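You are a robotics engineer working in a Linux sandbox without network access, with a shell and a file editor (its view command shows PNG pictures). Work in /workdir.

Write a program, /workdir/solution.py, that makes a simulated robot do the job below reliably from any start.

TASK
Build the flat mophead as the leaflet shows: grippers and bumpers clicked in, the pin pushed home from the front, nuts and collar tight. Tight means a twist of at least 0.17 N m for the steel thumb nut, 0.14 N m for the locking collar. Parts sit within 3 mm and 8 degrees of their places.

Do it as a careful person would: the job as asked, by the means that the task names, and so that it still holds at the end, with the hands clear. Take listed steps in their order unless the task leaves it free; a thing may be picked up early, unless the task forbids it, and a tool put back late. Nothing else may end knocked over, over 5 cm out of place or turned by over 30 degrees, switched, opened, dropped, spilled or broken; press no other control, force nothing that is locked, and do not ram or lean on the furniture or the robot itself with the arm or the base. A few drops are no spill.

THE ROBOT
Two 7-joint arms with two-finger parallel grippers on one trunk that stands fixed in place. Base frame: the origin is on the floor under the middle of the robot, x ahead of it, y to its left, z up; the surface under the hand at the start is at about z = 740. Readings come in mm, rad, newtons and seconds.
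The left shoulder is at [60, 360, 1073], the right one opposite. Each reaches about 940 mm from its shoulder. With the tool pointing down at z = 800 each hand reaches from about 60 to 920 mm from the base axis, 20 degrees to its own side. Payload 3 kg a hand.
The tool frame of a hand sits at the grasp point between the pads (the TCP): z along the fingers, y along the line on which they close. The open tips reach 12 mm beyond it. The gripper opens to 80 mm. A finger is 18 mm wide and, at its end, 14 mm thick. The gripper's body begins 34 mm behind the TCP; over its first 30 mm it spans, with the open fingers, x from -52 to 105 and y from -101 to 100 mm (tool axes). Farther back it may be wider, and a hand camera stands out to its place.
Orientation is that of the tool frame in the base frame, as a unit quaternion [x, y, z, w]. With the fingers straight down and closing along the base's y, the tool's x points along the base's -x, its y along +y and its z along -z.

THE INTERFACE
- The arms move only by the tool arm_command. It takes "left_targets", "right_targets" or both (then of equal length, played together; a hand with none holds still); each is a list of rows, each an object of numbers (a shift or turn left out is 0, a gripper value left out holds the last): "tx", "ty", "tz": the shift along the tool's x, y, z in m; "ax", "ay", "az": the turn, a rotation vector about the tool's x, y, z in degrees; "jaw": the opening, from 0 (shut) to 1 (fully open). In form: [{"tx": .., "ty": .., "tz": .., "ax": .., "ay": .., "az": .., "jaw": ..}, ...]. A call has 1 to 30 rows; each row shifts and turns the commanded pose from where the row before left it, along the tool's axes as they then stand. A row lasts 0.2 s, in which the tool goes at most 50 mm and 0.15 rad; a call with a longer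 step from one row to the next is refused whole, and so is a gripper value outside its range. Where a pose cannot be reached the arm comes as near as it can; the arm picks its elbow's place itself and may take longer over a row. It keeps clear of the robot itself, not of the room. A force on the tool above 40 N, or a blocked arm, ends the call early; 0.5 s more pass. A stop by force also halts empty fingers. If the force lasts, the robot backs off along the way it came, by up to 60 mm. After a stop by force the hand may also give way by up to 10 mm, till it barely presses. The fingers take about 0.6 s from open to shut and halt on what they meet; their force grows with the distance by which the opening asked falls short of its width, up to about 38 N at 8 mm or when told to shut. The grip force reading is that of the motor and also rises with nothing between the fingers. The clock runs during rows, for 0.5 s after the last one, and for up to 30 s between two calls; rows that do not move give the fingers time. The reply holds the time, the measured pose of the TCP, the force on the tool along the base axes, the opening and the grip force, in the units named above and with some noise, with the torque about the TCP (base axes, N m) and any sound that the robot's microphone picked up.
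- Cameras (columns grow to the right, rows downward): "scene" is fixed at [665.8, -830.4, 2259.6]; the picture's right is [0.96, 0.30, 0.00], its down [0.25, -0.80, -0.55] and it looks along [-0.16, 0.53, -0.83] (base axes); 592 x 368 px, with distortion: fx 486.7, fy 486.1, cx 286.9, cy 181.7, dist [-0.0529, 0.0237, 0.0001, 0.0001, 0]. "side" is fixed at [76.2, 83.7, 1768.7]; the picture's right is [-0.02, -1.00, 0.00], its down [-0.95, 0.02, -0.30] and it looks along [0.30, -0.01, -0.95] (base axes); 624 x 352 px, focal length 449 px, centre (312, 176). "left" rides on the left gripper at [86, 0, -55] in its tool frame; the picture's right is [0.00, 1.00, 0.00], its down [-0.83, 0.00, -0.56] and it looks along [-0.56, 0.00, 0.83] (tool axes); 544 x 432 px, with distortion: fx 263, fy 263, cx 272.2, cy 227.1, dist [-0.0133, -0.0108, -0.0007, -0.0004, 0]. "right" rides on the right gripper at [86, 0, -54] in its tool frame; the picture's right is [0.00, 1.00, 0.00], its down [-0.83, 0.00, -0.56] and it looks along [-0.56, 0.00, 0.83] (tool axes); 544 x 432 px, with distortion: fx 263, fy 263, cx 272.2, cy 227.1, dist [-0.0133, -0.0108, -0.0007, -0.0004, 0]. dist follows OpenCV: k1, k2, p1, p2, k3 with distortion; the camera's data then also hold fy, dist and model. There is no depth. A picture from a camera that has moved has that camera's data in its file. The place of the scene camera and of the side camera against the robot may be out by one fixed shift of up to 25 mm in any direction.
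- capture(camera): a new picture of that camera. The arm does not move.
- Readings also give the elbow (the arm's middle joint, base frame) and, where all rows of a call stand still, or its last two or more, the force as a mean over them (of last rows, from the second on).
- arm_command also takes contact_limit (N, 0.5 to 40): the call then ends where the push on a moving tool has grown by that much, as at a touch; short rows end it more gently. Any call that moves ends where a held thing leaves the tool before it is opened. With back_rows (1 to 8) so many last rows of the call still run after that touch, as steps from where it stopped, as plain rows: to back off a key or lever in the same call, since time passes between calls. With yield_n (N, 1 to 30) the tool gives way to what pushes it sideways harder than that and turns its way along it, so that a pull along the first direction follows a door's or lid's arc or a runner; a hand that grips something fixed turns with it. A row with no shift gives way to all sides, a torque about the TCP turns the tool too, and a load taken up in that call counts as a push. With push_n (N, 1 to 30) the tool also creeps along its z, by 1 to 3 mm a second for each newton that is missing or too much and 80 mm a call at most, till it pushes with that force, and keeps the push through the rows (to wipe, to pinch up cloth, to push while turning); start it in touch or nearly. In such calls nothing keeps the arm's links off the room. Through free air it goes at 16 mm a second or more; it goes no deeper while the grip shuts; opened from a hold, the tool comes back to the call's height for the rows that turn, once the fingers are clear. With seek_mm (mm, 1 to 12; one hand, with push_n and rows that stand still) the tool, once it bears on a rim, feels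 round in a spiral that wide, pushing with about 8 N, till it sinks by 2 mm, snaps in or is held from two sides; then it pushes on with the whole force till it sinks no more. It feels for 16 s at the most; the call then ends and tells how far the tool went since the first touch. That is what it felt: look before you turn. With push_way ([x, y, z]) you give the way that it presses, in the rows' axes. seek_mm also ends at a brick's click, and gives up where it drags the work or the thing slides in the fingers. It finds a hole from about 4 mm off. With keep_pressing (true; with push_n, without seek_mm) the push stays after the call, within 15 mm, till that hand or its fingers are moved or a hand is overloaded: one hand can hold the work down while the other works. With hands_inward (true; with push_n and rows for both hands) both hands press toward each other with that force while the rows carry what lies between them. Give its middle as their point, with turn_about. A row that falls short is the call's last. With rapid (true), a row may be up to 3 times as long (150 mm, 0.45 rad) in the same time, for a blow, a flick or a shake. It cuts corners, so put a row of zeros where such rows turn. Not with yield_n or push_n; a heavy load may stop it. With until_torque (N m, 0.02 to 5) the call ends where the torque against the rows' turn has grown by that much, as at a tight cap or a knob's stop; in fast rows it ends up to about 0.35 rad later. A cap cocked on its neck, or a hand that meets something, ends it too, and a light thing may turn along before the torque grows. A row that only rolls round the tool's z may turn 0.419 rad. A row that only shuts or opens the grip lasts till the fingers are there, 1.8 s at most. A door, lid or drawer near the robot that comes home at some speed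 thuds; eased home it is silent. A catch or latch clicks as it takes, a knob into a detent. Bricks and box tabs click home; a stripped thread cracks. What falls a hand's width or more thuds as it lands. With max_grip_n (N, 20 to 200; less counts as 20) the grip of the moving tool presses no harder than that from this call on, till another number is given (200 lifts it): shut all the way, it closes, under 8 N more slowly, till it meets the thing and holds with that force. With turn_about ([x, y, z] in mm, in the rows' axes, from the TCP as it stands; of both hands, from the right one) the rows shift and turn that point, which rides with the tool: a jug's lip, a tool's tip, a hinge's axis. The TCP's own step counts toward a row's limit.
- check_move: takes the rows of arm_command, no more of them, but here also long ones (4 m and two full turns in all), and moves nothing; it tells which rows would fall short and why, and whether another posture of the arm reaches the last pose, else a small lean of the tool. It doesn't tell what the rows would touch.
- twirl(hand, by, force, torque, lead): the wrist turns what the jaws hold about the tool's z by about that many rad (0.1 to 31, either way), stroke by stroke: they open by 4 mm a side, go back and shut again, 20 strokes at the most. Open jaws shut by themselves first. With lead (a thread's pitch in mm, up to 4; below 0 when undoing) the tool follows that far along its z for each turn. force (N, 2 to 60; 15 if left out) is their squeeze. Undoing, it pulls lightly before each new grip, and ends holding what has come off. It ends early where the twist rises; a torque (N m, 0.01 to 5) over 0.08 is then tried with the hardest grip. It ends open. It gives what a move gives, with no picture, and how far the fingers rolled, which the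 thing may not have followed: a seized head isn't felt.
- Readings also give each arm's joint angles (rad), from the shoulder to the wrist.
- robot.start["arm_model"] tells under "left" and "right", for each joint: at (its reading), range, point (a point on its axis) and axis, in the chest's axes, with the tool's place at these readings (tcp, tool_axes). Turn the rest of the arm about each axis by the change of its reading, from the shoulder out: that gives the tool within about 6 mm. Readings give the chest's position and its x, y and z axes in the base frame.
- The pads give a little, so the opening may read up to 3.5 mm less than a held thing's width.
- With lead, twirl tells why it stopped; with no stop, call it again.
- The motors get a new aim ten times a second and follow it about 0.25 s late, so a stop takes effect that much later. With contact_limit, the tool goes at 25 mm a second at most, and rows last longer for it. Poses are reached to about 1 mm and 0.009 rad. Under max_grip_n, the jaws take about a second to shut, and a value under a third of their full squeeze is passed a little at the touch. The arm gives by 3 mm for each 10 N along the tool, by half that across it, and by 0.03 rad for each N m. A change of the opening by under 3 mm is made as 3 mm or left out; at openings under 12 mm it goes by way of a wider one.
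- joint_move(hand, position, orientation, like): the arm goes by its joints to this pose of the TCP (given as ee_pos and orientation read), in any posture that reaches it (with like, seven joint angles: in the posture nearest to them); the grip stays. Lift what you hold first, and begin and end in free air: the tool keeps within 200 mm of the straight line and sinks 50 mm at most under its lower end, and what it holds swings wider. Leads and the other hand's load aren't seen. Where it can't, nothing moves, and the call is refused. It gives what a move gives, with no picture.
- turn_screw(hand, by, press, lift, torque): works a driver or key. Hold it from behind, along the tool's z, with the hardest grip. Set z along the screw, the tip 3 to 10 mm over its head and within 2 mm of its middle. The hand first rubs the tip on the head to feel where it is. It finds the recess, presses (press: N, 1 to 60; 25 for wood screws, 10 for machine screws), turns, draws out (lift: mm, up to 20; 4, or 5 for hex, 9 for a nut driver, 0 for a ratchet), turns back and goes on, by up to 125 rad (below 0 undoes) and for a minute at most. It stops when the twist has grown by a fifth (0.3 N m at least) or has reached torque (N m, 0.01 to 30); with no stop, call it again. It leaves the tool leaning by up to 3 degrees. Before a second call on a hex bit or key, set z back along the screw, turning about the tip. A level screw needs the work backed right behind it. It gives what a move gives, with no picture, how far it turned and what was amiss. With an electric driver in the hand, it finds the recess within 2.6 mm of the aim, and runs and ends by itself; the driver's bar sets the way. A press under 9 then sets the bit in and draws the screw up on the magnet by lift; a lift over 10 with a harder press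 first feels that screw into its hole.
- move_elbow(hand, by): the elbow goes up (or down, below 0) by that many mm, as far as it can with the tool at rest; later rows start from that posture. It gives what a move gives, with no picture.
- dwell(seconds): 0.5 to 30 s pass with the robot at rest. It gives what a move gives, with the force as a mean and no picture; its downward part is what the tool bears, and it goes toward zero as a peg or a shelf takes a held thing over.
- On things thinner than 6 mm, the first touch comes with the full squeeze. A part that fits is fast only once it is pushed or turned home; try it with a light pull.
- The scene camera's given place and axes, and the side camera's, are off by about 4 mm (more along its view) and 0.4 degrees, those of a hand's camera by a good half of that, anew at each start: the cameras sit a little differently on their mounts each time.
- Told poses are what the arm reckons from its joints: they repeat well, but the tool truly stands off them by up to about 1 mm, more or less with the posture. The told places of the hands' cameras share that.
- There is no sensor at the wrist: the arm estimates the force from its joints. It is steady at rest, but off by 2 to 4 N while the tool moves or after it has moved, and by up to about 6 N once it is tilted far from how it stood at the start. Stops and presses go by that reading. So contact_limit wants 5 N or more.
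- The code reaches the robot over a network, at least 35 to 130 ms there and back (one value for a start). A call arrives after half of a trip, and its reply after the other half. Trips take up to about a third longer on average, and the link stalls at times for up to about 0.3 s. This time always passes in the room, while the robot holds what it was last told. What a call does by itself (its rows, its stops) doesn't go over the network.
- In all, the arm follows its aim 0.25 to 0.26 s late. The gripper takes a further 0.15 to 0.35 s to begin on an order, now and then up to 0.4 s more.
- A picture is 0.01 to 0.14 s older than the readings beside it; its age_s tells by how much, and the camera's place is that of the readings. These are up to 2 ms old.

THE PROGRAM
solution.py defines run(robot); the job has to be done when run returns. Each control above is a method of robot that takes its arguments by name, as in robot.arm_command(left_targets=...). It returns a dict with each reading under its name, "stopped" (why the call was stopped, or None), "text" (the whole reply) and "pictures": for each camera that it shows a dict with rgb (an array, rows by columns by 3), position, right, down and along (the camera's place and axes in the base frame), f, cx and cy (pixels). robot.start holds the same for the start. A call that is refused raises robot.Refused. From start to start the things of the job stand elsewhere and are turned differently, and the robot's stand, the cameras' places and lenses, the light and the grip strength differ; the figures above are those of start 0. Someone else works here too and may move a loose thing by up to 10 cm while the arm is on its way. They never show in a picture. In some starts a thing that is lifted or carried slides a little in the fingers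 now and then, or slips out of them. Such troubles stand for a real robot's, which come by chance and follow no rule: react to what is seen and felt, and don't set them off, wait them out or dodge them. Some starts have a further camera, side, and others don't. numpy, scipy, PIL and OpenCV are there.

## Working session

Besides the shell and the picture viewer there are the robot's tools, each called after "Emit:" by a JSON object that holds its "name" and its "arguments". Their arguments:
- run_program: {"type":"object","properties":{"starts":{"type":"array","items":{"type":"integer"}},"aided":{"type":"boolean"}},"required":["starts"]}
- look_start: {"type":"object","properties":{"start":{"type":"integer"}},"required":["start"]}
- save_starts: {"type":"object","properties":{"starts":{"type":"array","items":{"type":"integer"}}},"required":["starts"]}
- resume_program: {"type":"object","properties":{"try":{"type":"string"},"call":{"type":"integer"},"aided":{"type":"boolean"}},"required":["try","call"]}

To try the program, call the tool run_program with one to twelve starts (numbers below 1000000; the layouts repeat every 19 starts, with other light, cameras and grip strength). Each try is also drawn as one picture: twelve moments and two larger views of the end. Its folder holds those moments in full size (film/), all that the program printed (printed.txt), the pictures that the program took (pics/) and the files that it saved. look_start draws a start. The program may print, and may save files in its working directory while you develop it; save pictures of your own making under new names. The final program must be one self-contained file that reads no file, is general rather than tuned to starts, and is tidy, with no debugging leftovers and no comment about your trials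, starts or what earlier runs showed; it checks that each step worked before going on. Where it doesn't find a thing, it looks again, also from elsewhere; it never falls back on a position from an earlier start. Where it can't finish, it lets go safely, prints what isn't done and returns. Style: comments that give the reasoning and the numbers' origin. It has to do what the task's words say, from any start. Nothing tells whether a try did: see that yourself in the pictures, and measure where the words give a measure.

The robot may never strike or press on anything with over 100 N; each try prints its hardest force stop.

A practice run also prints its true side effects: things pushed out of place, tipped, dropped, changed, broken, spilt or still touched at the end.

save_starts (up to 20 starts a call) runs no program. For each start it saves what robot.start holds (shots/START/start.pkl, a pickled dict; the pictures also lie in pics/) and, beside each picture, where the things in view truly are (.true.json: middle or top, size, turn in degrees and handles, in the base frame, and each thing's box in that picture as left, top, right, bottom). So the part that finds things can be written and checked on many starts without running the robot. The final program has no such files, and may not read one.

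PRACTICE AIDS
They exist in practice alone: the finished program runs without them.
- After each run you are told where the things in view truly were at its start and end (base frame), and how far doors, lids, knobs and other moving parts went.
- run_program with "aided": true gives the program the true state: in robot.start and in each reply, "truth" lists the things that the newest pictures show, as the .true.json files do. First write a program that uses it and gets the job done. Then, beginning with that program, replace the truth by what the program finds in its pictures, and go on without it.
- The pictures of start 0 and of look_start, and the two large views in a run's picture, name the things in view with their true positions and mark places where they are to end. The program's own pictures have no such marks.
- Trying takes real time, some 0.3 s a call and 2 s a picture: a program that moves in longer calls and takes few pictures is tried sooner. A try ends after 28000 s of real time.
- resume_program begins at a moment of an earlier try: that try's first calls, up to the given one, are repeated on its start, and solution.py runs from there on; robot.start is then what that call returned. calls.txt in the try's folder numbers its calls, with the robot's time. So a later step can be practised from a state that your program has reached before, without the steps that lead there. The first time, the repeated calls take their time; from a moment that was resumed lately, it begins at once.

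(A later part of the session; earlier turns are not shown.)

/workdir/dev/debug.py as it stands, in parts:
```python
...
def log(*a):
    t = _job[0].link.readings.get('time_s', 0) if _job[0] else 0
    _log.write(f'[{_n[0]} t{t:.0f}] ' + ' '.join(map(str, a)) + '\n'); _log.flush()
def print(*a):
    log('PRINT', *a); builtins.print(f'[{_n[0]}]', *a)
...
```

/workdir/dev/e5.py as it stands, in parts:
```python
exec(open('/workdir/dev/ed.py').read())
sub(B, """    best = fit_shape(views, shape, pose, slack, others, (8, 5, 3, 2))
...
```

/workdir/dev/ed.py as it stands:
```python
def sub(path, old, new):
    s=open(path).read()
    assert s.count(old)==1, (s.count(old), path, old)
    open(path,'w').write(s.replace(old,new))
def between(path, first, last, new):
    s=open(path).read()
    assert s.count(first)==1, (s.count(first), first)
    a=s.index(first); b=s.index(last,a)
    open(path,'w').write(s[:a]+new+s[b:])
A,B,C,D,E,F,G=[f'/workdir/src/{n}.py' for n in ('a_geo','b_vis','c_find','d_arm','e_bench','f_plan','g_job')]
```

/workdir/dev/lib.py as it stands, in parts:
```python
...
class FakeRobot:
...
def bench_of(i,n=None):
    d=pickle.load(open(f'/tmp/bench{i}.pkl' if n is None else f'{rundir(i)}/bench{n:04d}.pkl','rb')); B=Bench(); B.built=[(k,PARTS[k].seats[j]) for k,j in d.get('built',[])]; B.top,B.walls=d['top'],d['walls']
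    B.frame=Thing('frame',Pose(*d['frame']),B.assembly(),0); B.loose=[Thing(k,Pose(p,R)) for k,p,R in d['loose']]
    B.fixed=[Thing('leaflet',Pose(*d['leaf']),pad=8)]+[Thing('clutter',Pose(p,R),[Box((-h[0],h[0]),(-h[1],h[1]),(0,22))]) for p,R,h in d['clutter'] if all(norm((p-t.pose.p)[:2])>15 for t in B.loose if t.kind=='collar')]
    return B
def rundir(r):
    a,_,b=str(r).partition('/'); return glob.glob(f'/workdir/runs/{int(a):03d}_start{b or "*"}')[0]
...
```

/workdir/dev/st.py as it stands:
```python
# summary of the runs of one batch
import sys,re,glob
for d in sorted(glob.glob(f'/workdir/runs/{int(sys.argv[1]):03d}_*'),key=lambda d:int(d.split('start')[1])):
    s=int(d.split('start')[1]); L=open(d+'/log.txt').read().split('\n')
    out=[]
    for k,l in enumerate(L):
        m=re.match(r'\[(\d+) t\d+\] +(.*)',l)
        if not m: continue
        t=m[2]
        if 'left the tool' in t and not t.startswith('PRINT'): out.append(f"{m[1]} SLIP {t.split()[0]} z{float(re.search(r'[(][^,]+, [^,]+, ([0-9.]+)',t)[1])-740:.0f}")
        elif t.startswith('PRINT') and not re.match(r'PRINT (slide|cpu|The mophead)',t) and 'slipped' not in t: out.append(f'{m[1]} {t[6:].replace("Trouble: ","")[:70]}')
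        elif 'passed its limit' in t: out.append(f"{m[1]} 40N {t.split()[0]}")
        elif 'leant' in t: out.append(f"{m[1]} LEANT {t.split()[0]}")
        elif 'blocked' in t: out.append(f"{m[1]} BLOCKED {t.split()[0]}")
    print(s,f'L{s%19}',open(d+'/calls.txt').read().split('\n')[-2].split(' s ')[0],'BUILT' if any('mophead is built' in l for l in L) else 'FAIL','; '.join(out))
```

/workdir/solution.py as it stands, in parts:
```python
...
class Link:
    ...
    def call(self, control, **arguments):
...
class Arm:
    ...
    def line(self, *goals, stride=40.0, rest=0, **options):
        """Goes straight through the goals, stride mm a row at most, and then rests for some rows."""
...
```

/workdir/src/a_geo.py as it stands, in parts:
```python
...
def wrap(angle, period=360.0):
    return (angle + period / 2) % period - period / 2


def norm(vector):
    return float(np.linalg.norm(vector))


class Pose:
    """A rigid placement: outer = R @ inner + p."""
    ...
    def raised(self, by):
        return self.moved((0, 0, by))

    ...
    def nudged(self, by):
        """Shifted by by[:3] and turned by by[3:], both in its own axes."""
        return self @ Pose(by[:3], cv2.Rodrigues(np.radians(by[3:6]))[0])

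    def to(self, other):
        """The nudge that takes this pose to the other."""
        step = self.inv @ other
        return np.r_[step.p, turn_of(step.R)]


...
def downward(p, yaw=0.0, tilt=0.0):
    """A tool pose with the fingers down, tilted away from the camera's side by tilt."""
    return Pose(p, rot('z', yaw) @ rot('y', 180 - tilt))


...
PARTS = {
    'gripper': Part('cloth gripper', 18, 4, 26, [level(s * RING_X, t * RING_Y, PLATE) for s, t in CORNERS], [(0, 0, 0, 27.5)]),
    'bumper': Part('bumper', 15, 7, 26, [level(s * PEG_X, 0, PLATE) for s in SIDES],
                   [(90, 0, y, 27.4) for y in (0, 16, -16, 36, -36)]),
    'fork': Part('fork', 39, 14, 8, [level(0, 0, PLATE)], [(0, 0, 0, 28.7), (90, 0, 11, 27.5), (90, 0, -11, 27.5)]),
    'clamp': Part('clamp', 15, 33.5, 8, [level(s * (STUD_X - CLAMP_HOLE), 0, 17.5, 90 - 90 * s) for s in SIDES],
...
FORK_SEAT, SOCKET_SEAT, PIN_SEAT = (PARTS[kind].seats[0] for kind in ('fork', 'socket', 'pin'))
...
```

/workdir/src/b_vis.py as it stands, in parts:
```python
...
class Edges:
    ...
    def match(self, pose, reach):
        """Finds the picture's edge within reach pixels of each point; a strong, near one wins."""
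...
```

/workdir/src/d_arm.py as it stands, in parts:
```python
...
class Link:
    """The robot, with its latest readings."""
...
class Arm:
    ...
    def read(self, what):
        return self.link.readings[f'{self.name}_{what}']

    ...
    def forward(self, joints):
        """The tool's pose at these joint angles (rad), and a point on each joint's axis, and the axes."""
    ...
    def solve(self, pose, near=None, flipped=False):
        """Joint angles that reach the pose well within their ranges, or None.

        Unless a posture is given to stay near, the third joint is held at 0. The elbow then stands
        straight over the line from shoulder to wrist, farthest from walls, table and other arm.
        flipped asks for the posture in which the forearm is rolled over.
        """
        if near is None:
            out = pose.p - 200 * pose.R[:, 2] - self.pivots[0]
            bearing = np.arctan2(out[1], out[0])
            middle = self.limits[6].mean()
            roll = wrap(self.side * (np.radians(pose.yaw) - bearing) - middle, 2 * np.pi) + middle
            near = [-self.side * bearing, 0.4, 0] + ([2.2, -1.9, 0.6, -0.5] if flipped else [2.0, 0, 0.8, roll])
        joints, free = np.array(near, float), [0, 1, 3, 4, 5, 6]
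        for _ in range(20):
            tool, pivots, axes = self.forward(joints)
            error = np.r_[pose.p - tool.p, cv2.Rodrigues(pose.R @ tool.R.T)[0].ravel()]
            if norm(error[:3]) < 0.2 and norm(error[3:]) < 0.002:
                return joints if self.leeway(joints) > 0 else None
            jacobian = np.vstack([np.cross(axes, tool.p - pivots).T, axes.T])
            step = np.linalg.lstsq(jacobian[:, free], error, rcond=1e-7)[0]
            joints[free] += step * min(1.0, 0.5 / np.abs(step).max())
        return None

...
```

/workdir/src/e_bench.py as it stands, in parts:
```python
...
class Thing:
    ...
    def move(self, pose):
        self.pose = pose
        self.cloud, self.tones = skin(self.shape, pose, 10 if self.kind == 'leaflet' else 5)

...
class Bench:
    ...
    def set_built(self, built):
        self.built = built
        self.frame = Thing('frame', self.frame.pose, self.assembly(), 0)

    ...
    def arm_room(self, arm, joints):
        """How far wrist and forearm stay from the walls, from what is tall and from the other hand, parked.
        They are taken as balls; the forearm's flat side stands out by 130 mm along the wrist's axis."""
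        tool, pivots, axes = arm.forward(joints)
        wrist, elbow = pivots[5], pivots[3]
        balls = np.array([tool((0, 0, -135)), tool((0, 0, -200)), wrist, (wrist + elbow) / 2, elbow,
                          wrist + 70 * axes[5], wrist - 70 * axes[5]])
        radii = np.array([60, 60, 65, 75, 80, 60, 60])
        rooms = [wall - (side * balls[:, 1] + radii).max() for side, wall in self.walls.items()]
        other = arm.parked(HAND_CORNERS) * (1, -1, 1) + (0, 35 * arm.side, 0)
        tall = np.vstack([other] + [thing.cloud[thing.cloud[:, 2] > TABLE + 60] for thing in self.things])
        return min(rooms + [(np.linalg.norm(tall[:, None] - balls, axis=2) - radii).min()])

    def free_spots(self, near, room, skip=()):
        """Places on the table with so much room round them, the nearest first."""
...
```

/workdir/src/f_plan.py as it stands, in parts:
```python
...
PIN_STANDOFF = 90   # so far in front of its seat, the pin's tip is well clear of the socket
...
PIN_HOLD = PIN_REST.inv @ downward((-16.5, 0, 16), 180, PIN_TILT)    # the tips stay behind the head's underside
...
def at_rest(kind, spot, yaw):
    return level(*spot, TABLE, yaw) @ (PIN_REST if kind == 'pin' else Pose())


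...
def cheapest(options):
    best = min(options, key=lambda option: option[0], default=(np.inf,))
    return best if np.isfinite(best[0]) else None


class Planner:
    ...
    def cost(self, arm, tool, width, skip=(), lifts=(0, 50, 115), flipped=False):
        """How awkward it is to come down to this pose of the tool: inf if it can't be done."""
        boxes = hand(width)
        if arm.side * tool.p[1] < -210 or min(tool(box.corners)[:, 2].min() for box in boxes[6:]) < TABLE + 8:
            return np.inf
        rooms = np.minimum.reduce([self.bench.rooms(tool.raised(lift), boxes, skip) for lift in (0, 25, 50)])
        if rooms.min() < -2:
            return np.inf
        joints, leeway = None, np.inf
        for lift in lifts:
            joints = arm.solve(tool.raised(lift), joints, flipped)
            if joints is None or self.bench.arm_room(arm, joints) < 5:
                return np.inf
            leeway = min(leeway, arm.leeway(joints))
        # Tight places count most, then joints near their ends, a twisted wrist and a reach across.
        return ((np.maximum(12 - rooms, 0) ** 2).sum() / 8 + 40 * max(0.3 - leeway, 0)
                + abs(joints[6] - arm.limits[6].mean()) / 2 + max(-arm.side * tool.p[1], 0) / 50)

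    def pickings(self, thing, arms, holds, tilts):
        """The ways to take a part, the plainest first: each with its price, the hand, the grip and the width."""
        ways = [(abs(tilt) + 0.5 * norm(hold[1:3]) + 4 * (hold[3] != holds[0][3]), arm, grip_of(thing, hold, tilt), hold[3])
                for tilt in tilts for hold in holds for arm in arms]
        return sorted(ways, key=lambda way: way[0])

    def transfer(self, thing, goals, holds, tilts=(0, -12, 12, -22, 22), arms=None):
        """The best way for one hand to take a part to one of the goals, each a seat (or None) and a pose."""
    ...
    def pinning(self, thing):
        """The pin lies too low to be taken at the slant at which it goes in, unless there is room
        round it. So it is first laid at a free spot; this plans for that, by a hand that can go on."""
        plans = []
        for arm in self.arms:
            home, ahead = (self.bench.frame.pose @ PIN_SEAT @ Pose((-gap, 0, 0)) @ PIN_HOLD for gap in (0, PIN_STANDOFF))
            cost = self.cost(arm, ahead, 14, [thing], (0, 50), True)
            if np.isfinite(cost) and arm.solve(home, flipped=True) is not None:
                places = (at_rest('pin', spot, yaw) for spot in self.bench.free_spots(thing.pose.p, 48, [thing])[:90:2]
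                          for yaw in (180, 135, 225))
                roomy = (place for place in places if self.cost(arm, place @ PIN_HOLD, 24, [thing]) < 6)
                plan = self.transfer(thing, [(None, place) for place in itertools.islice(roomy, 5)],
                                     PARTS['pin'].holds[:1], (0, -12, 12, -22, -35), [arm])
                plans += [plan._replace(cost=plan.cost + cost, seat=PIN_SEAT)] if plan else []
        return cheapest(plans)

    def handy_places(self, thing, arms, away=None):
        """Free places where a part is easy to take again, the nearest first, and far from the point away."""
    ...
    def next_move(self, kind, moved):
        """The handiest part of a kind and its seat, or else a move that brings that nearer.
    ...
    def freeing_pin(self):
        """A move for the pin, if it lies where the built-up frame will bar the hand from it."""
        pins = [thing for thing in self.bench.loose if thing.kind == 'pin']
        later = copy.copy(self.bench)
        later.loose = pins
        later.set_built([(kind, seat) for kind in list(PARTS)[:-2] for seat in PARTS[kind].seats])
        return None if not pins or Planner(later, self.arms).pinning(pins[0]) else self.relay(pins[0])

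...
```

```bash
cd /workdir; python3 dev/st.py 40 | cut -c1-330; for s in 126 133 134; do grep -n -E "40 N|above" runs/040_start$s/log.txt | cut -c1-420; done; python3 dev/lg.py 40/136 425 443 '^(?!.*FIT)' 260
```

```text
125 L11 485 1096.0 BUILT 
126 L12 507 1128.2 BUILT 61 40N lower<mount
127 L13 490 1052.2 BUILT 
129 L15 502 1092.8 BUILT 
130 L16 518 1093.3 BUILT 297 Trouble in fitting thumb nut 2: the thumb nut is not where it was.
131 L17 509 1053.9 BUILT 
132 L18 575 1190.3 BUILT 152 SLIP try_routes<travel<mount z65; 433 SLIP lay<regrip_pin<insert_pin z65
133 L0 485 1082.1 BUILT 134 40N lower<mount
134 L1 586 1325.3 BUILT 136 40N lower<mount; 137 Trouble in fitting cloth gripper 4: the cloth gripper does not go in.
135 L2 494 1058.8 BUILT 
136 L3 576 1197.2 BUILT 309 Trouble in fitting thumb nut 2: the thumb nut is not where it was.; 439 LEANT regrip_pin<insert_pin; 439 Trouble in fitting the pin: the left hand was held up: stopped in row ; 440 LEANT stand_clear; 441 LEANT stand_clear
137 L4 533 1211.8 BUILT 238 Trouble in fitting thumb nut 1: the thumb nut is not where it was.
79:[61 t89]   lower<mount L 8 {'push_n': 26} (501.8, 112.7, 768.7; yaw -45.8, lean 0.3) F[-2.6  0.1  6.4] Mz-0.07 w27.8 g31.9 stopped in row 3 (left hand): the force on the tool passed its limit at 40 N (the readings are from after the stop); the commanded pose is now the measured one
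185:[134 t187]   lower<mount L 1  (456.9, 235.6, 765.0; yaw -1.0, lean 0.2) F[-1.   0.8 -0.4] Mz-0.14 w27.3 g36.5 stopped in row 1 (left hand): the force on the tool passed its limit at 40 N (the readings are from after the stop); the commanded pose is now the measured one
182:[136 t228]   lower<mount L 8 {'push_n': 26, 'seek_mm': 4} (561.9, -144.2, 769.3; yaw -125.9, lean 0.3) F[ 0.3 -1.6  1. ] Mz0.0 w27.8 g30.7 the left tool went since the first touch: [-0.4, 0.6, -2.1] | stopped in row 3 (left hand): the force on the tool passed its limit at 40 N (the readings are from after the stop); the commanded pose is now the measured one
425 take L 3 (388.9 119.4 801.8 -153.6 1.9) F[0.9 0 1.1] w25.3
427 take L 2 (389.2 119.4 786.9 -155.8 1.9) F[ 0.3 -0.2 2. ] w25.3
428 take L 8 {cl: 8} (388.9 118.7 756.3 -155.8 1.9) F[-0.7 -0.2 1.6] w25.3
429 grip L 1 (388.6 118.7 756.0 -155.9 1.4) F[-1. -0.1 0.6] w13.9
431 grip L 2 (388.4 118.8 782.3 -155.9 1.4) F[0 1.1 0.6] w13.9
432 try_routes L 1 (388.5 118.5 804.6 -155.9 1.4) F[0.6 1.6 0.8] w13.9
433 try_routes L J (472.2 243.9 814.0 44.8 5.2) F[-0.4 -0.4 0.8] w13.9
434 try_routes L 1 (472.1 244.0 813.9 45.3 4.7) F[-0.2 -0.2 0.4] w13.9
436 lay L 14 {cl: 8} (472.1 244.6 758.7 45.5 5.0) F[-0.3 0.4 1.9] w13.9
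437 lay L 7 {cl: 5} (472.7 244.2 752.6 45.2 5.0) F[0.6 1.1 1.1] w13.9 STOP7 touch
438 let_go L 1 (472.2 244.5 752.6 45.2 5.0) F[0.8 1.3 0.5] w17.9
439 regrip_pin L 9 (476.8 246.8 757.9 44.3 25.2) F[0.9 0.6 2.3] w17.9 the left forearm leant on something up to 44 N | STOP8 the arm was blocked (forearm on something outside)
439 PRINT Trouble in fitting the pin: the left hand was held up: STOP8 the arm was blocked (forearm on something outside)
439 STEP fitting the pin
440 stand_clear L 1 (476.7 247.0 757.6 44.3 25.3) F[0.6 0.5 2.3] w23.8 the left forearm leant on something up to 14 N
441 stand_clear L 2 (477.1 248.3 807.9 44.9 25.4) F[0.1 1.4 2.2] w23.8 the left forearm leant on something up to 20 N
442 try_routes L J (440.6 369.8 1034.8 -0.1 20.0) F[0.5 1.5 1.3] w23.8
443 try_routes L 1 (439.6 369.9 1035.0 -0.0 20.1) F[0.3 1.4 1.3] w23.8
```

```bash
cd /workdir && grep -E "SURVEY" runs/040_start136/log.txt | cut -c1-200; grep -E "^\[4[12][0-9] .*PLAN" runs/040_start136/log.txt | cut -c1-300; python3 - <<'E'
exec(open('/workdir/dev/lib.py').read())
r='40/136'; n=sorted(int(f[-8:-4]) for f in glob.glob(rundir(r)+'/bench*.pkl') if int(f[-8:-4])<439)[-1]
B=bench_of(r,n); link=Link(FakeRobot(3)); arms=[Arm(link,x) for x in('left','right')]; P=Planner(B,arms); arm=arms[0]
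print(B.walls,B.top,B.fixed[0].pose)
for t in (5,15,25,40):
    T=downward((476.8,246.8,757.9),45,-t); j=arm.solve(T); tool,piv,ax=arm.forward(j)
    print(t,j,'room',round(B.arm_room(arm,j)),'wrist',piv[5].round(),'elbow',piv[3].round(),'axis',ax[5])
E
ls runs/040_start136/film/; grep -n "^43[5-9]\|^44[0-2]" runs/040_start136/calls.txt
```

```text
[19 t23] SURVEY frame (518.2, 4.2, 740.0; yaw -93.8, lean 0.0) leaf (722.5, 12.5, 740.0; yaw -88.5, lean 0.0) (np.float64(307.5), np.float64(-495.0), np.float64(525.0)) {1: np.float64(550.0)} [('socke
[333 t606] SURVEY frame (513.2, -3.7, 740.0; yaw -92.6, lean 0.0) leaf (722.5, 15.0, 740.0; yaw -88.5, lean 0.0) (np.float64(307.5), np.float64(-495.0), np.float64(525.0)) {1: np.float64(550.0)} [('so
[461 t951] SURVEY frame (509.0, -0.8, 740.0; yaw -91.9, lean 0.0) leaf (722.5, 12.5, 740.0; yaw -88.5, lean 0.0) (np.float64(307.5), np.float64(-495.0), np.float64(525.0)) {1: np.float64(550.0)} [('co
[418 t893] PLAN pin ('pin', np.float64(2.3), 'left', 'grasp', (387.7, 119.8, 757.3; yaw -152.3, lean 0.0), 'w', 13.5, 'seat', (0.0, -14.4, 44.0; yaw 90.0, lean 0.0), 'tool', (472.7, 245.2, 754.5; yaw 45.0, lean 5.6))
{1: np.float64(550.0)} (np.float64(307.5), np.float64(-495.0), np.float64(525.0)) (722.5, 15.0, 740.0; yaw -88.5, lean 0.0)
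5 [0.29 0.41 0.   2.54 0.32 0.25 0.77] room 162 wrist [402. 258. 970.] elbow [ 253.  302. 1330.] axis [-0.02  1.   -0.06]
15 [0.25 0.42 0.   2.46 0.54 0.45 0.53] room 159 wrist [431. 264. 978.] elbow [ 258.  309. 1327.] axis [-0.26  0.96 -0.13]
25 [0.19 0.46 0.   2.38 0.61 0.66 0.42] room 143 wrist [462. 283. 979.] elbow [ 270.  320. 1320.] axis [-0.38  0.91 -0.17]
40 [0.1  0.55 0.   2.24 0.65 0.96 0.34] room 114 wrist [505. 317. 970.] elbow [ 294.  337. 1300.] axis [-0.49  0.85 -0.21]
00_0s.png
01_60s.png
02_111s.png
03_140s.png
04_198s.png
05_276s.png
06_384s.png
07_543s.png
08_752s.png
09_892s.png
10_1043s.png
11_1197s.png
435:435 916.4 s capture
436:436 919.8 s arm_command
437:437 921.8 s arm_command
438:438 923.1 s arm_command
439:439 925.1 s arm_command
440:440 926.1 s arm_command
441:441 927.1 s arm_command
442:442 928.9 s joint_move
```

```bash
cd /workdir && cat src/[a-g]_*.py > solution.py && cat >> solution.py <<'E'
np.set_printoptions(precision=2, suppress=True, linewidth=200)
def run(robot):
    link=Link(robot); arm=Arm(link,'left')
    def tell(r=None): print(arm.pose, arm.joints, arm.read('elbow'), r and r['stopped'], r and [l for l in r['text'].split('\n') if 'lean' in l])
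    tell()
    for t in (9,13,17,21,25):
        tell(arm.line(downward((475,246,758),45,-t)))
    link.call('capture',camera='scene')
E
```

```text
(no output)
```

Emit:
{"name": "resume_program", "arguments": {"try": "040_start136", "call": 438}}

```text
start 136: the program ran to its end; ended at 928 s after 6 calls; force stops 0; side effects: none; picture: runs/041_start136/film.png
truly, at the start (base frame, mm): bare mop frame middle [519.0, 4.0, 766.0], turned -94.0 degrees; saddle clamp middle [660.0, 43.0, 748.0], turned 8.0 degrees; saddle clamp middle [426.0, -296.0, 748.0], turned 72.0 degrees; swivel fork middle [633.0, 207.0, 762.0], turned 26.0 degrees; pole socket middle [389.0, -149.0, 788.0], turned 42.0 degrees; pivot pin middle [403.0, 126.0, 751.0], turned -66.0 degrees; cloth gripper middle [403.0, 226.0, 747.0], turned 74.0 degrees; cloth gripper middle [397.0, 314.0, 747.0], turned 78.0 degrees; cloth gripper middle [592.0, 325.0, 747.0], turned 121.0 degrees; cloth gripper middle [469.0, 248.0, 747.0], turned 87.0 degrees; end bumper middle [644.0, 267.0, 748.0], turned -92.0 degrees; steel thumb nut middle [427.0, -215.0, 747.0], turned 110.0 degrees; end bumper middle [645.0, -206.0, 748.0], turned -45.0 degrees; steel thumb nut middle [535.0, -360.0, 747.0], turned -32.0 degrees; locking collar middle [675.0, -44.0, 751.0], turned 82.0 degrees; leaflet middle [817.0, 16.0, 873.0], turned -89.0 degrees
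truly, at the end (base frame, mm): bare mop frame middle [509.0, -1.0, 766.0], turned -92.0 degrees; saddle clamp middle [507.0, -53.0, 766.0], turned -92.0 degrees; saddle clamp middle [511.0, 50.0, 766.0], turned 88.0 degrees; swivel fork middle [510.0, -1.0, 772.0], turned -92.0 degrees; pole socket middle [510.0, 0.0, 816.0], turned 89.0 degrees; pivot pin middle [463.0, 233.0, 746.0], turned 136.0 degrees; cloth gripper middle [481.0, -124.0, 758.0], turned -3.0 degrees; cloth gripper middle [529.0, -125.0, 758.0], turned 91.0 degrees; cloth gripper middle [489.0, 124.0, 758.0], turned 120.0 degrees; cloth gripper middle [537.0, 123.0, 758.0], turned 99.0 degrees; end bumper middle [515.0, 175.0, 758.0], turned -92.0 degrees; steel thumb nut middle [511.0, 63.0, 781.0], turned -15.0 degrees; end bumper middle [503.0, -176.0, 758.0], turned 89.0 degrees; steel thumb nut middle [507.0, -64.0, 781.0], turned -9.0 degrees; locking collar middle [675.0, -44.0, 751.0], turned 82.0 degrees; pin rest middle [403.0, 125.0, 747.0], turned -67.0 degrees
(472.3, 244.6, 752.6; yaw 45.2, lean 5.0) [ 0.34  0.42 -0.1   2.59 -0.36  0.09  1.4 ] [256.1, 299.0, 1327.0] None None
(475.0, 246.0, 758.3; yaw 44.8, lean 9.0) [-0.17  0.44  0.36  2.52 -0.09  0.3   1.03] [266.1, 367.1, 1326.2] None []
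(474.7, 246.3, 757.3; yaw 45.1, lean 13.1) [-0.27  0.46  0.44  2.51 -0.02  0.34  0.95] [270.1, 381.9, 1321.8] None []
(474.9, 245.7, 758.6; yaw 45.0, lean 16.8) [-0.33  0.48  0.49  2.48  0.02  0.42  0.89] [272.0, 392.0, 1319.0] None []
(475.0, 245.2, 758.2; yaw 45.0, lean 21.2) [-0.4   0.51  0.53  2.44  0.07  0.48  0.83] [276.1, 406.0, 1314.0] None []
(475.4, 246.4, 757.7; yaw 44.9, lean 24.9) [-0.45  0.54  0.56  2.41  0.1   0.55  0.78] [279.1, 415.8, 1308.0] None []
```

```bash
cd /workdir && cat > dev/w5.py <<'E'
exec(open('/workdir/dev/lib.py').read())
def track(arm,j,goal,n=20):
    j=np.array(j,float); start=arm.forward(j)[0]; whole=start.to(goal)
    for k in range(1,n+1):
        pose=start.nudged(whole*k/n)
        for _ in range(3):
            tool,piv,ax=arm.forward(j)
            e=np.r_[(pose.p-tool.p)/1000,cv2.Rodrigues(pose.R@tool.R.T)[0].ravel()]
            J=np.vstack([np.cross(ax,tool.p-piv).T/1000,ax.T]); j+=np.linalg.pinv(J)@e
    return j
if __name__=='__main__':
    link=Link(FakeRobot(3)); arm=Arm(link,'left')
    for t in (9,13,17,25,40):
        j=track(arm,[0.34,0.42,-0.1,2.59,-0.36,0.09,1.4],downward((475,246,758),45,-t)); print(t,j,arm.forward(j)[1][3])
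    print(arm.limits.T)
E
python3 dev/w5.py
```

```text
9 [-0.19  0.44  0.37  2.53 -0.09  0.29  1.03] [ 266.88  368.61 1325.75]
13 [-0.28  0.46  0.44  2.5  -0.04  0.35  0.96] [ 269.91  383.02 1322.31]
17 [-0.35  0.49  0.5   2.48  0.01  0.42  0.89] [ 272.96  396.15 1318.13]
25 [-0.46  0.54  0.58  2.41  0.08  0.55  0.8 ] [ 279.53  419.57 1307.52]
40 [-0.59  0.67  0.63  2.28  0.16  0.81  0.68] [ 294.09  456.67 1279.38]
[[-2.86 -1.73 -2.86  0.1  -2.86 -0.58 -3.65]
 [ 2.86  1.73  2.86  3.04  2.86  3.12  2.08]]
```

```bash
cd /workdir && cat > dev/w6.py <<'E'
__name__='x'
exec(open('/workdir/dev/w5.py').read())
import re
# drift of the elbow in the straight moves of logged tries, as the pseudo-inverse predicts it
link=Link(FakeRobot(3)); rows=[]
for d in sorted(glob.glob('/workdir/runs/040_*')+glob.glob('/workdir/runs/038_*')):
    r=d.split('/')[-1].replace('_start','/'); s=int(r.split('/')[1]); link=Link(FakeRobot(s%19)); arms={'L':Arm(link,'left'),'R':Arm(link,'right')}
    for l in open(d+'/log.txt'):
        m=re.match(r"\[(\d+) .*PLAN (\w+) \('(\w+)'.*'(left|right)', 'grasp', \(([-\d.]+), ([-\d.]+), ([-\d.]+); yaw ([-\d.]+), lean ([\d.]+)\)",l)
        if not m or float(m[9])>3: continue
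        n=int(m[1]); arm=arms[m[4][0].upper()]; T=downward([float(m[k]) for k in (5,6,7)],float(m[8]))
        j0=arm.solve(T.raised(115)); 
        if j0 is None: continue
        j=track(arm,j0,T,6); j2=track(arm,j,T.raised(200),8); e=arm.forward(j0)[1][3]
        rows.append((abs(j[2]),abs(j2[2]),j[5],j2[5],*T.p[:2]))
rows=np.array(rows); print(len(rows),np.percentile(rows[:,:4],[0,5,50,95,100],axis=0)); print(rows[np.argsort(-rows[:,1])[:6]])
E
python3 dev/w6.py
```

```text
334 [[ 0.    0.   -0.05  0.71]
 [ 0.    0.    0.05  0.71]
 [ 0.    0.    0.38  0.81]
 [ 0.    0.    0.89  1.19]
 [ 0.    0.    1.1   1.42]]
[[   0.      0.     -0.03    0.73  377.   -251.4 ]
 [   0.      0.      0.04    0.71  426.1  -296.9 ]
 [   0.      0.      0.04    0.71  426.4  -296.9 ]
 [   0.      0.      0.05    0.72  432.4   345.  ]
 [   0.      0.      0.09    0.71  427.2  -215.8 ]
 [   0.      0.      0.09    0.71  427.3  -215.8 ]]
```

```bash
cd /workdir && python3 dev/w2.py "range(19)" > /tmp/w2_old.txt & cd /workdir && cat > dev/e6.py <<'E'
exec(open('/workdir/dev/ed.py').read())
between(D, "        Unless a posture is given to stay near", "        for _ in range(20):", '''        From a posture near, they are those at which a straight move ends, for which the arm takes the
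        least steps of its joints. Else the third joint is held at 0. The elbow then stands straight
        over the line from shoulder to wrist, farthest from walls, table and other arm.
        flipped asks for the posture in which the forearm is rolled over.
        """
        free, stride = list(range(7)), 0.15
        if near is None:
            out = pose.p - 200 * pose.R[:, 2] - self.pivots[0]
            bearing = np.arctan2(out[1], out[0])
            middle = self.limits[6].mean()
            roll = wrap(self.side * (np.radians(pose.yaw) - bearing) - middle, 2 * np.pi) + middle
            near = [-self.side * bearing, 0.4, 0] + ([2.2, -1.9, 0.6, -0.5] if flipped else [2.0, 0, 0.8, roll])
            free, stride = [0, 1, 3, 4, 5, 6], 0.5
        joints = np.array(near, float)
''')
sub(D, "step * min(1.0, 0.5 / np.abs(step).max())", "step * min(1.0, stride / np.abs(step).max())")
between(F, "        joints, leeway = None, np.inf\n        for lift in lifts", "    def pickings(", '''        # Tight places count most, and a reach across to the other side a little.
        return (self.strain(arm, [tool.raised(lift) for lift in lifts[::-1]], flipped)
                + (np.maximum(12 - rooms, 0) ** 2).sum() / 8 + max(-arm.side * tool.p[1], 0) / 50)

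    def strain(self, arm, tools, flipped=False):
        """How awkward it is for the arm to take the tool straight through these poses."""
        joints, leeway = None, np.inf
        for tool in tools:
            joints = arm.solve(tool, joints, flipped)
            if joints is None or self.bench.arm_room(arm, joints) < 5:
                return np.inf
            leeway = min(leeway, arm.leeway(joints))
        # Joints near their ends count, a twisted wrist, and an elbow that swings out, as it does when the wrist is straight.
        return 40 * max(0.3 - leeway, 0) + abs(joints[6] - arm.limits[6].mean()) / 2 + 15 * abs(joints[2])

''')
between(F, "                plan = self.transfer(thing, [(None, place) for place in itertools.islice(roomy, 5)]", "        return cheapest(plans)\n\n    def handy", '''                for place in itertools.islice(roomy, 8):
                    plan = self.transfer(thing, [(None, place)], PARTS['pin'].holds[:1], (0, -12, 12, -22, -35), [arm])
                    if plan:
                        tilting = self.strain(arm, [(place @ plan.grip).raised(60), place @ plan.grip, place @ PIN_HOLD])
                        plans.append(plan._replace(cost=plan.cost + cost + tilting, seat=PIN_SEAT))
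''')
sub(E, "radii = np.array([60, 60, 65, 75, 80, 60, 60])", "radii = np.array([60, 60, 65, 75, 115, 60, 60])")
E
sleep 5; python3 dev/e6.py; python3 dev/w2.py "range(19)" > /tmp/w2_new.txt; wait; paste -d'\n' /tmp/w2_old.txt /tmp/w2_new.txt
```

```text
0 21 grL7 grL14 grL18 grL38/t-22 buL8 buR8 foR4 clL32/t-12/o14 clL34/t-22 nuR5 nuR20/t12 soL3 piR14 coL1
0 20 grL7 grL14 grL18 grL39/t-22 buL8 buR8 foR4 clL33/t-22 clL36/t-22 nuR5 nuR22/t12 soL3 piR31/t-12 coL1
1 12 grL5 grL5 grL8 grL13 buR8 buL23 foL11/o11 clR3 clL22/t-12/o14 nuR6 nuR13 soL2 piR2 coR1
1 12 grL5 grL5 grL8 grL13 buR8 buL23 foL11/o11 clR3 clL23/t-12/o14 nuR6 nuR13 soL2 piL5 coR1
2 10 grL5 grL5 grL8 grL10 buL8 buR8 foL0 clL2 clR4 nuR5 nuR13 soR1 piL4 coL2
2 10 grL5 grL5 grL8 grL10 buL8 buR8 foL0 clL2 clR4 nuR5 nuR13 soR1 piL8 coL2
3 11 grL5 grL5 grL13 grL17 buR8 buL44/t-12/o16 foL1 clL3 clR7 nuR5 nuR15 soR3 piR4 coL2
3 11 grL5 grL5 grL13 grL17 buR8 buL44/t-12/o16 foL1 clL3 clR7 nuR5 nuR15 soR3 piR5 coL2
4 11 grL5 grL5 grL8 grL8 buL8 buR37/t12/o16 foL0 clL3 clR10/o14 nuR5 nuR9 soR1 piR2 coR1
4 11 grL5 grL5 grL8 grL8 buL8 buR38/t12/o16 foL0 clL3 clR10/o14 nuR5 nuR9 soR1 piR4 coR1
5 12 grL5 grL5 grL7 grL7 buR16/o16 buL26 foL1 clL1 clR2 nuR5 nuR8 soR1 piL13/t-12 coL1
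5 12 grL5 grL5 grL7 grL7 buR16/o16 buL26 foL1 clL1 clR2 nuR5 nuR8 soR1 piL17/t-12 coL1
6 11 grL5 grL5 grL5 grL6 buR8 buL8 foL0 clL2 clL18/t12 nuR6 nuR23/t12 soR3 piL21 coL15/t12
6 12 grL5 grL5 grL5 grL6 buR8 buL8 foL0 clL2 clL19/t12 nuR6 nuR24/t12 soR3 piL22 coL15/t12
7 13 grL5 grL5 grL7 grL7 buL25 RELAY:buR28/o36->812,-235 buR8 foL0 clL2 clR25/o14 nuR5 nuR7 soR2 piR2 coR1
7 13 grL5 grL5 grL7 grL7 buL25 RELAY:buR28/o36->812,-235 buR8 foL0 clL2 clR25/o14 nuR5 nuR7 soR2 piR3 coR1
8 10 grL5 grL5 grL7 grL7 buR8 buL10 foL11/o11 clL1 clL2 nuR5 nuR7 soR1 piL18 coL1
8 12 grL5 grL5 grL7 grL7 buR8 buL10 foL11/o11 clL1 clL2 nuR5 nuR7 soR1 piL20 coL1
9 11 grL5 grL6 grL10 grL13 buL8 buR8 foL11/o11 clL3 RELAY:clL6/w->415,162 clL3 nuR5 nuR8 soR1 piL1 coL3
9 12 grL5 grL6 grL10 grL13 buL8 buR8 foL11/o11 clL3 RELAY:clL6/w->415,162 clL3 nuR5 nuR8 soR1 piL8 coL3
10 11 FREE:piR1->462,-408 grL5 grL5 grL7 grL7 buR8 buL8 foL11/o11 clR1 clL9/o14 nuR5 nuR7 soL0 piR1 coL2
10 11 FREE:piR1->462,-408 grL5 grL5 grL7 grL7 buR8 buL8 foL11/o11 clR1 clL9/o14 nuR5 nuR7 soL0 piR2 coL2
11 19 grL6 grL8 grR9 grL19 buR8 buL10 foL0 clL3 clR8 nuR5 nuR13 soL1 piR22 coL3
11 20 grL6 grL8 grR9 grL19 buR8 buL10 foL0 clL3 clR8 nuR5 nuR13 soL1 piL29 coL3
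12 18 grL5 grL6 grL16 grL16 buL8 buR16/o16 foL1 clL3 clR5 nuR6 nuL9 soL2 piL3 coL3
12 18 grL5 grL6 grL16 grL16 buL8 buR16/o16 foL1 clL3 clR5 nuR6 nuL9 soL2 piL12 coL3
13 12 FREE:piR25/t-12->712,-182 grL5 grL5 grL8 grL8 buL8 buR18/o16 foL0 clR1 clL1 nuR5 nuR11 soR0 piR1 coR1
13 12 FREE:piR26/t-12->712,-182 grL5 grL5 grL8 grL8 buL8 buR18/o16 foL0 clR1 clL1 nuR5 nuR11 soR0 piR4 coR1
14 16 grL5 grL5 grL7 grL7 buR16/o16 buL18/o16 foL1 clR1 RELAY:clL5/w->762,292 clL3 RELAY:soR12/t-25->712,-282 nuR5 nuR7 soR2 piL2 coR15/t12
14 15 grL5 grL5 grL7 grL7 buR16/o16 buL18/o16 foL1 clR1 RELAY:clL5/w->762,292 clL3 RELAY:soR11/t-25->712,-282 nuR5 nuR7 soR1 piR5 coR16/t12
15 9 grL5 grL5 grL6 grL6 buL8 buR11 foL1 clL2 clR5 nuR5 nuR10 soR4 piL2 coR2
15 10 grL5 grL5 grL6 grL6 buL8 buR11 foL1 clL2 clR5 nuR5 nuR10 soR4 piL3 coR2
16 8 grL5 grL5 grL6 grL6 buL8 buR12 foL11/o11 clL1 clR3 nuR6 nuR8 soR2 piL1 coR8
16 9 grL5 grL5 grL6 grL6 buL8 buR12 foL11/o11 clL1 clR3 nuR6 nuR8 soR2 piL2 coR8
17 11 grL5 grL5 grL8 grL8 buR8 buL11 foL11/o11 clL3 RELAY:clL22/t12/w->760,90 clL2 nuR5 nuR7 soR0 piR1 coR1
17 13 grL5 grL5 grL8 grL8 buR8 buL11 foL11/o11 clL3 RELAY:clL22/t12/w->760,90 clL2 nuR5 nuR7 soR0 piR6 coR1
18 10 grL5 grL5 grL8 grL9 buL8 buR8 foL0 clL9/o14 clR32/t-22/o14 nuR5 nuR7 soR1 piR16/t12 coR12
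18 11 grL5 grL5 grL8 grL9 buL8 buR8 foL0 clL9/o14 clL32/t-22/o14 nuR5 nuR7 soR1 piR18/t12 coR12
```

```bash
cd /workdir && cat > dev/e7.py <<'E'
exec(open('/workdir/dev/ed.py').read())
between(F, "    def pinning(self", "    def handy_places(", '''    def pinning(self, thing):
        """The pin lies too low to be taken at the slant at which it goes in, unless there is room
        round it. So it is first laid at a free spot; this plans for that, by a hand that can go on."""
        def regrip(arm, place, laying=None):
            hold = place @ PIN_HOLD
            laying = laying or downward(hold.p, hold.yaw)
            return self.cost(arm, hold, 24, [thing]) + self.strain(arm, [laying.raised(60), laying, hold]) + norm(place.p - thing.pose.p) / 100

        places = [at_rest('pin', spot, yaw) for spot in self.bench.free_spots(thing.pose.p, 48, [thing])[:180:3] for yaw in (180, 135, 225)]
        plans = []
        for arm in self.arms:
            home, ahead = (self.bench.frame.pose @ PIN_SEAT @ Pose((-gap, 0, 0)) @ PIN_HOLD for gap in (0, PIN_STANDOFF))
            cost = self.cost(arm, ahead, 14, [thing], (0, 50), True)
            if np.isfinite(cost) and arm.solve(home, flipped=True) is not None:
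                for place in sorted(places, key=functools.partial(regrip, arm))[:5]:
                    plan = self.transfer(thing, [(None, place)], PARTS['pin'].holds[:1], (0, -12, 12, -22, -35), [arm])
                    if plan:
                        plans.append(plan._replace(cost=plan.cost + cost + regrip(arm, place, place @ plan.grip), seat=PIN_SEAT))
        return cheapest(plans)

''')
E
python3 dev/e7.py; cat > dev/w7.py <<'E'
exec(open('/workdir/dev/lib.py').read())
import time
for i in eval(sys.argv[1]):
    B=bench_of(i); link=Link(FakeRobot(i)); arms=[Arm(link,n) for n in('left','right')]; P=Planner(B,arms); t0=time.time()
    r=P.freeing_pin()
    if r: r.thing.move(r.place)
    B.loose=[t for t in B.loose if t.kind in('pin','collar')]; B.set_built([(k,s) for k in list(PARTS)[:-2] for s in PARTS[k].seats])
    t1=time.time(); p=P.next_move('pin',[]); a=p.arm; j=None; out=[]
    for T in [(p.place@p.grip).raised(60),p.place@p.grip,p.place@PIN_HOLD]:
        j=a.solve(T,j); out.append(f'j3 {j[2]:.2f} j6 {j[5]:.2f} room {B.arm_room(a,j):.0f}')
    print(i,bool(r),a.name[0],round(p.cost),p.thing.pose.p[:2].round(),'->',p.place.p[:2],round(p.place.yaw),out,f'{t1-t0:.0f}s {time.time()-t1:.0f}s',p.seat is not None)
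E
python3 dev/w7.py "range(10)" > /tmp/a.txt & python3 dev/w7.py "range(10,19)" > /tmp/b.txt; wait; cat /tmp/a.txt /tmp/b.txt
```

```text
0 False r 7 [339. -70.] -> [ 490. -335.] 180 ['j3 0.00 j6 0.28 room 214', 'j3 0.00 j6 0.13 room 192', 'j3 0.01 j6 1.19 room 112'] 3s 2s True
1 False l 7 [407.  12.] -> [517.5 365. ] 180 ['j3 0.00 j6 0.12 room 44', 'j3 -0.02 j6 -0.02 room 43', 'j3 0.03 j6 1.24 room 44'] 3s 3s True
2 False l 9 [433. -19.] -> [565.  337.5] 180 ['j3 0.00 j6 0.43 room 117', 'j3 -0.00 j6 0.31 room 116', 'j3 0.03 j6 1.35 room 80'] 3s 3s True
3 False l 6 [396. 121.] -> [515. 365.] 180 ['j3 0.00 j6 0.14 room 42', 'j3 0.01 j6 -0.01 room 42', 'j3 -0.02 j6 1.24 room 41'] 3s 3s True
4 False r 6 [484. -54.] -> [ 462.5 -357.5] 180 ['j3 0.00 j6 0.29 room 342', 'j3 0.00 j6 0.13 room 323', 'j3 -0.00 j6 1.13 room 242'] 3s 3s True
5 False l 19 [501. 118.] -> [462.5 292.5] 180 ['j3 0.00 j6 0.67 room 134', 'j3 0.01 j6 0.53 room 141', 'j3 0.01 j6 1.14 room 140'] 3s 3s True
6 False l 23 [498.  62.] -> [512.5  40. ] 135 ['j3 0.00 j6 0.48 room 121', 'j3 0.00 j6 0.37 room 101', 'j3 -0.05 j6 1.47 room 89'] 3s 3s True
7 False r 5 [ 525. -101.] -> [ 512.5 -335. ] 180 ['j3 0.00 j6 0.38 room 328', 'j3 0.00 j6 0.24 room 311', 'j3 0.01 j6 1.23 room 241'] 3s 3s True
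8 False l 23 [506.   6.] -> [615.  317.5] 180 ['j3 0.00 j6 0.55 room 129', 'j3 0.00 j6 0.44 room 131', 'j3 0.01 j6 1.49 room 85'] 3s 3s True
9 False l 5 [420.  33.] -> [490.  337.5] 180 ['j3 0.00 j6 0.27 room 65', 'j3 0.00 j6 0.12 room 66', 'j3 0.01 j6 1.19 room 68'] 2s 2s True
10 True r 3 [ 462. -408.] -> [ 462.5 -357.5] 180 ['j3 0.00 j6 0.27 room 341', 'j3 0.00 j6 0.11 room 321', 'j3 0.00 j6 1.13 room 221'] 3s 2s True
11 False r 23 [393. -47.] -> [ 537.5 -382.5] 180 ['j3 0.00 j6 0.38 room 240', 'j3 -0.00 j6 0.25 room 219', 'j3 -0.00 j6 1.29 room 141'] 3s 3s True
12 False r 6 [395. -10.] -> [ 540.  -357.5] 180 ['j3 0.00 j6 0.27 room 233', 'j3 -0.00 j6 0.13 room 210', 'j3 0.00 j6 1.29 room 116'] 2s 2s True
13 True r 4 [ 712. -182.] -> [ 662.5 -382.5] 180 ['j3 0.00 j6 0.59 room 210', 'j3 -0.00 j6 0.50 room 194', 'j3 -0.01 j6 1.66 room 117'] 3s 2s True
14 False r 7 [536. -47.] -> [ 537.5 -357.5] 180 ['j3 0.00 j6 0.33 room 360', 'j3 0.00 j6 0.20 room 342', 'j3 0.00 j6 1.29 room 241'] 3s 3s True
15 False l 5 [504. 134.] -> [512.5 312.5] 180 ['j3 0.00 j6 0.38 room 127', 'j3 0.01 j6 0.25 room 132', 'j3 0.01 j6 1.24 room 131'] 3s 2s True
16 False l 3 [471.  64.] -> [465.   12.5] 135 ['j3 0.00 j6 0.38 room 125', 'j3 0.00 j6 0.27 room 106', 'j3 -0.03 j6 1.42 room 83'] 3s 3s True
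17 False r 6 [501.  -8.] -> [ 535. -335.] 180 ['j3 0.00 j6 0.06 room 306', 'j3 -0.00 j6 -0.08 room 296', 'j3 0.03 j6 1.28 room 198'] 3s 3s True
18 False r 20 [566. -88.] -> [ 537.5 -340. ] 180 ['j3 0.00 j6 0.21 room 317', 'j3 0.00 j6 0.08 room 306', 'j3 0.01 j6 1.29 room 194'] 3s 3s True
```

```bash
cd /workdir && python3 dev/lg.py 40/126 54 66 '^(?!.*FIT)' 250; echo; python3 dev/lg.py 40/133 128 137 '^(?!.*FIT)' 250; echo; python3 dev/lg.py 40/134 112 140 '^(?!.*FIT)' 250
```

```text
54 try_routes L 1 (500.9 112.9 816.4 -45.8 0.1) F[-2.3 -0.1 1.5] w27.8
56 mount L 2 (501.2 112.6 781.2 -45.3 0.3) F[-2.3 0.2 1.8] w27.8
58 lower L 3 (501.4 112.8 773.8 -45.8 0.3) F[-1.6 0.2 2.5] w27.8
59 lower L 8 {cl: 5} (501.0 112.9 768.7 -45.8 0.3) F[-2.6 0 3.2] w27.8 STOP6 touch
60 lower L 4 {push_n: 13.0} (501.1 112.8 768.5 -45.8 0.3) F[-5.3 1.7 12.6] w27.8
61 lower L 8 {push_n: 26} (501.8 112.7 768.7 -45.8 0.3) F[-2.6 0.1 6.4] w27.8 STOP3 the force on the tool passed its limit at 40 N (the readings are from after the stop)
62 lower L 1 (501.8 113.0 775.1 -45.8 0.3) F[-0.5 0.8 1.1] w27.8
63 mount L 2 {cl: 10} (501.9 112.9 781.1 -45.8 0.3) F[0.6 1.4 0.7] w27.8
64 mount L 2 (501.9 112.9 781.2 -45.8 0.3) F[0.6 1.8 1. ] w27.8
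66 lower L 3 (501.9 112.4 774.5 -45.8 0.3) F[-1. 1.2 1.8] w27.8

128 mount L 2 (457.1 235.3 783.0 -1.0 0.5) F[-0.6 1.4 -0.8] w27.3
130 lower L 3 (456.8 235.3 775.8 -1.0 0.4) F[0.2 0.9 0.1] w27.3
131 lower L 10 {cl: 5} (457.1 235.5 766.2 -1.0 0.2) F[-0.5 1.4 0.5] w27.3 STOP9 touch
132 lower L 4 {push_n: 13.0} (457.3 235.5 765.9 -1.0 0.2) F[-3.9 3.2 13. ] w27.3
133 lower L 8 {push_n: 26} (457.1 235.6 765.0 -1.0 0.2) F[-9.4 5.2 26.2] w27.3 heard: snap
134 lower L 1 (456.9 235.6 765.0 -1.0 0.2) F[-1. 0.8 -0.4] w27.3 STOP1 the force on the tool passed its limit at 40 N (the readings are from after the stop)
135 let_go L 1 (456.8 235.6 765.0 -1.0 0.2) F[-0.3 1.2 -0.4] w37.2
136 mount L 3 (456.5 235.6 815.5 -1.0 0.2) F[-1.5 1. -1.1] w37.2
136 STEP fitting bumper 2
136 PLAN bumper (bumper (8.5) right grasp (585.3 -249.0 755.0 -4.9 0.0) w 27.4 seat (176.0 0.0 10.0 -0.0 0.0) tool (451.6 -116.9 765.0 179.1 0.0))
137 try_routes L J (439.8 369.9 1035.4 0.1 19.7) F[-0.4 1.1 -1.2] w37.2

112 try_routes L 3 (562.1 -142.2 816.1 -125.0 0.3) F[ 1.1 -1.4 0.2] w27.8
114 mount L 2 (565.3 -144.0 780.2 -124.5 0.3) F[-0.2 -1.9 -0.4] w27.8
116 lower L 3 (566.2 -144.4 772.9 -124.5 0.3) F[-0.4 -0.9 0.5] w27.8
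117 lower L 8 {cl: 5} (566.8 -144.2 771.3 -124.5 0.3) F[ 0.3 -1.9 1.1] w27.8 STOP4 touch
118 lower L 8 {push_n: 8} (566.9 -144.2 771.2 -124.5 0.3) F[-2.4 0.5 7. ] w27.8
119 lower L 1 (566.7 -143.9 769.9 -124.5 0.3) F[ 0.4 -0.5 1.2] w27.8
120 lower L 8 {push_n: 26 seek_mm: 4} (563.1 -144.8 769.0 -124.7 0.3) F[-4.4 0.8 7.3] w27.8 went: [-3.7 -0.4 0.0]
121 mount L 3 {cl: 10} (565.0 -142.8 775.6 -124.2 0.4) F[ 0 -1.4 0.3] w27.8
122 mount L 2 (565.3 -144.9 781.2 -124.2 0.1) F[-0.1 -2.8 -0.2] w27.8
124 lower L 3 (563.7 -145.0 772.7 -125.7 0.2) F[ 0.9 -2. -0.4] w27.8
125 lower L 7 {cl: 5} (563.5 -144.9 769.2 -125.6 0.1) F[ 1. -0.2 1. ] w27.8 STOP5 touch
126 lower L 8 {push_n: 8} (563.6 -145.0 769.1 -125.6 0.2) F[-1.1 3.6 8. ] w27.8
127 lower L 1 (563.7 -145.0 769.2 -125.6 0.1) F[0.4 0 2.8] w27.8
128 lower L 8 {push_n: 26 seek_mm: 4} (561.5 -144.4 769.1 -126.3 0.6) F[-4.9 -2. 6.9] w27.8 went: [-2.4 0.5 0.0]
129 mount L 3 {cl: 10} (563.2 -142.4 775.7 -125.4 0.3) F[ 0.9 -1.9 -1.1] w27.8
130 mount L 2 (563.2 -145.6 780.7 -125.4 0.2) F[ 0.3 -1.2 -0.3] w27.8
132 lower L 3 (561.8 -144.9 773.1 -125.9 0.3) F[-0.2 -1.7 -0.1] w27.8
133 lower L 8 {cl: 5} (562.2 -144.8 771.5 -125.9 0.3) F[ 0.1 -0.6 0 ] w27.8 STOP4 touch
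134 lower L 8 {push_n: 8} (562.5 -144.8 771.3 -125.9 0.4) F[0.1 2.1 7.5] w27.8
135 lower L 1 (562.4 -144.9 771.4 -125.9 0.4) F[1.6 0.2 3.8] w27.8
136 lower L 8 {push_n: 26 seek_mm: 4} (561.9 -144.2 769.3 -125.9 0.3) F[ 0.3 -1.6 1. ] w27.8 went: [-0.4 0.6 -2.1] | STOP3 the force on the tool passed its limit at 40 N (the readings are from after the stop)
137 mount L 3 {cl: 10} (561.7 -143.8 780.5 -125.9 0.3) F[-0.3 -3.1 -1.7] w27.8
137 PRINT Trouble in fitting cloth gripper 4: the cloth gripper does not go in.
137 STEP fitting cloth gripper 4
138 stand_clear L 14 {cl: 15} (561.9 -144.2 849.7 -125.9 0.3) F[-0.3 -0.9 -1. ] w27.8
139 try_routes L J (490.3 -163.6 816.6 -90.2 0.2) F[ 1.3 -3.2 -0.2] w27.8
140 set_down L 30 {cl: 6} (491.2 -163.9 758.0 -89.7 0.2) F[-0.2 -1.2 0.1] w27.8 STOP26 touch
```

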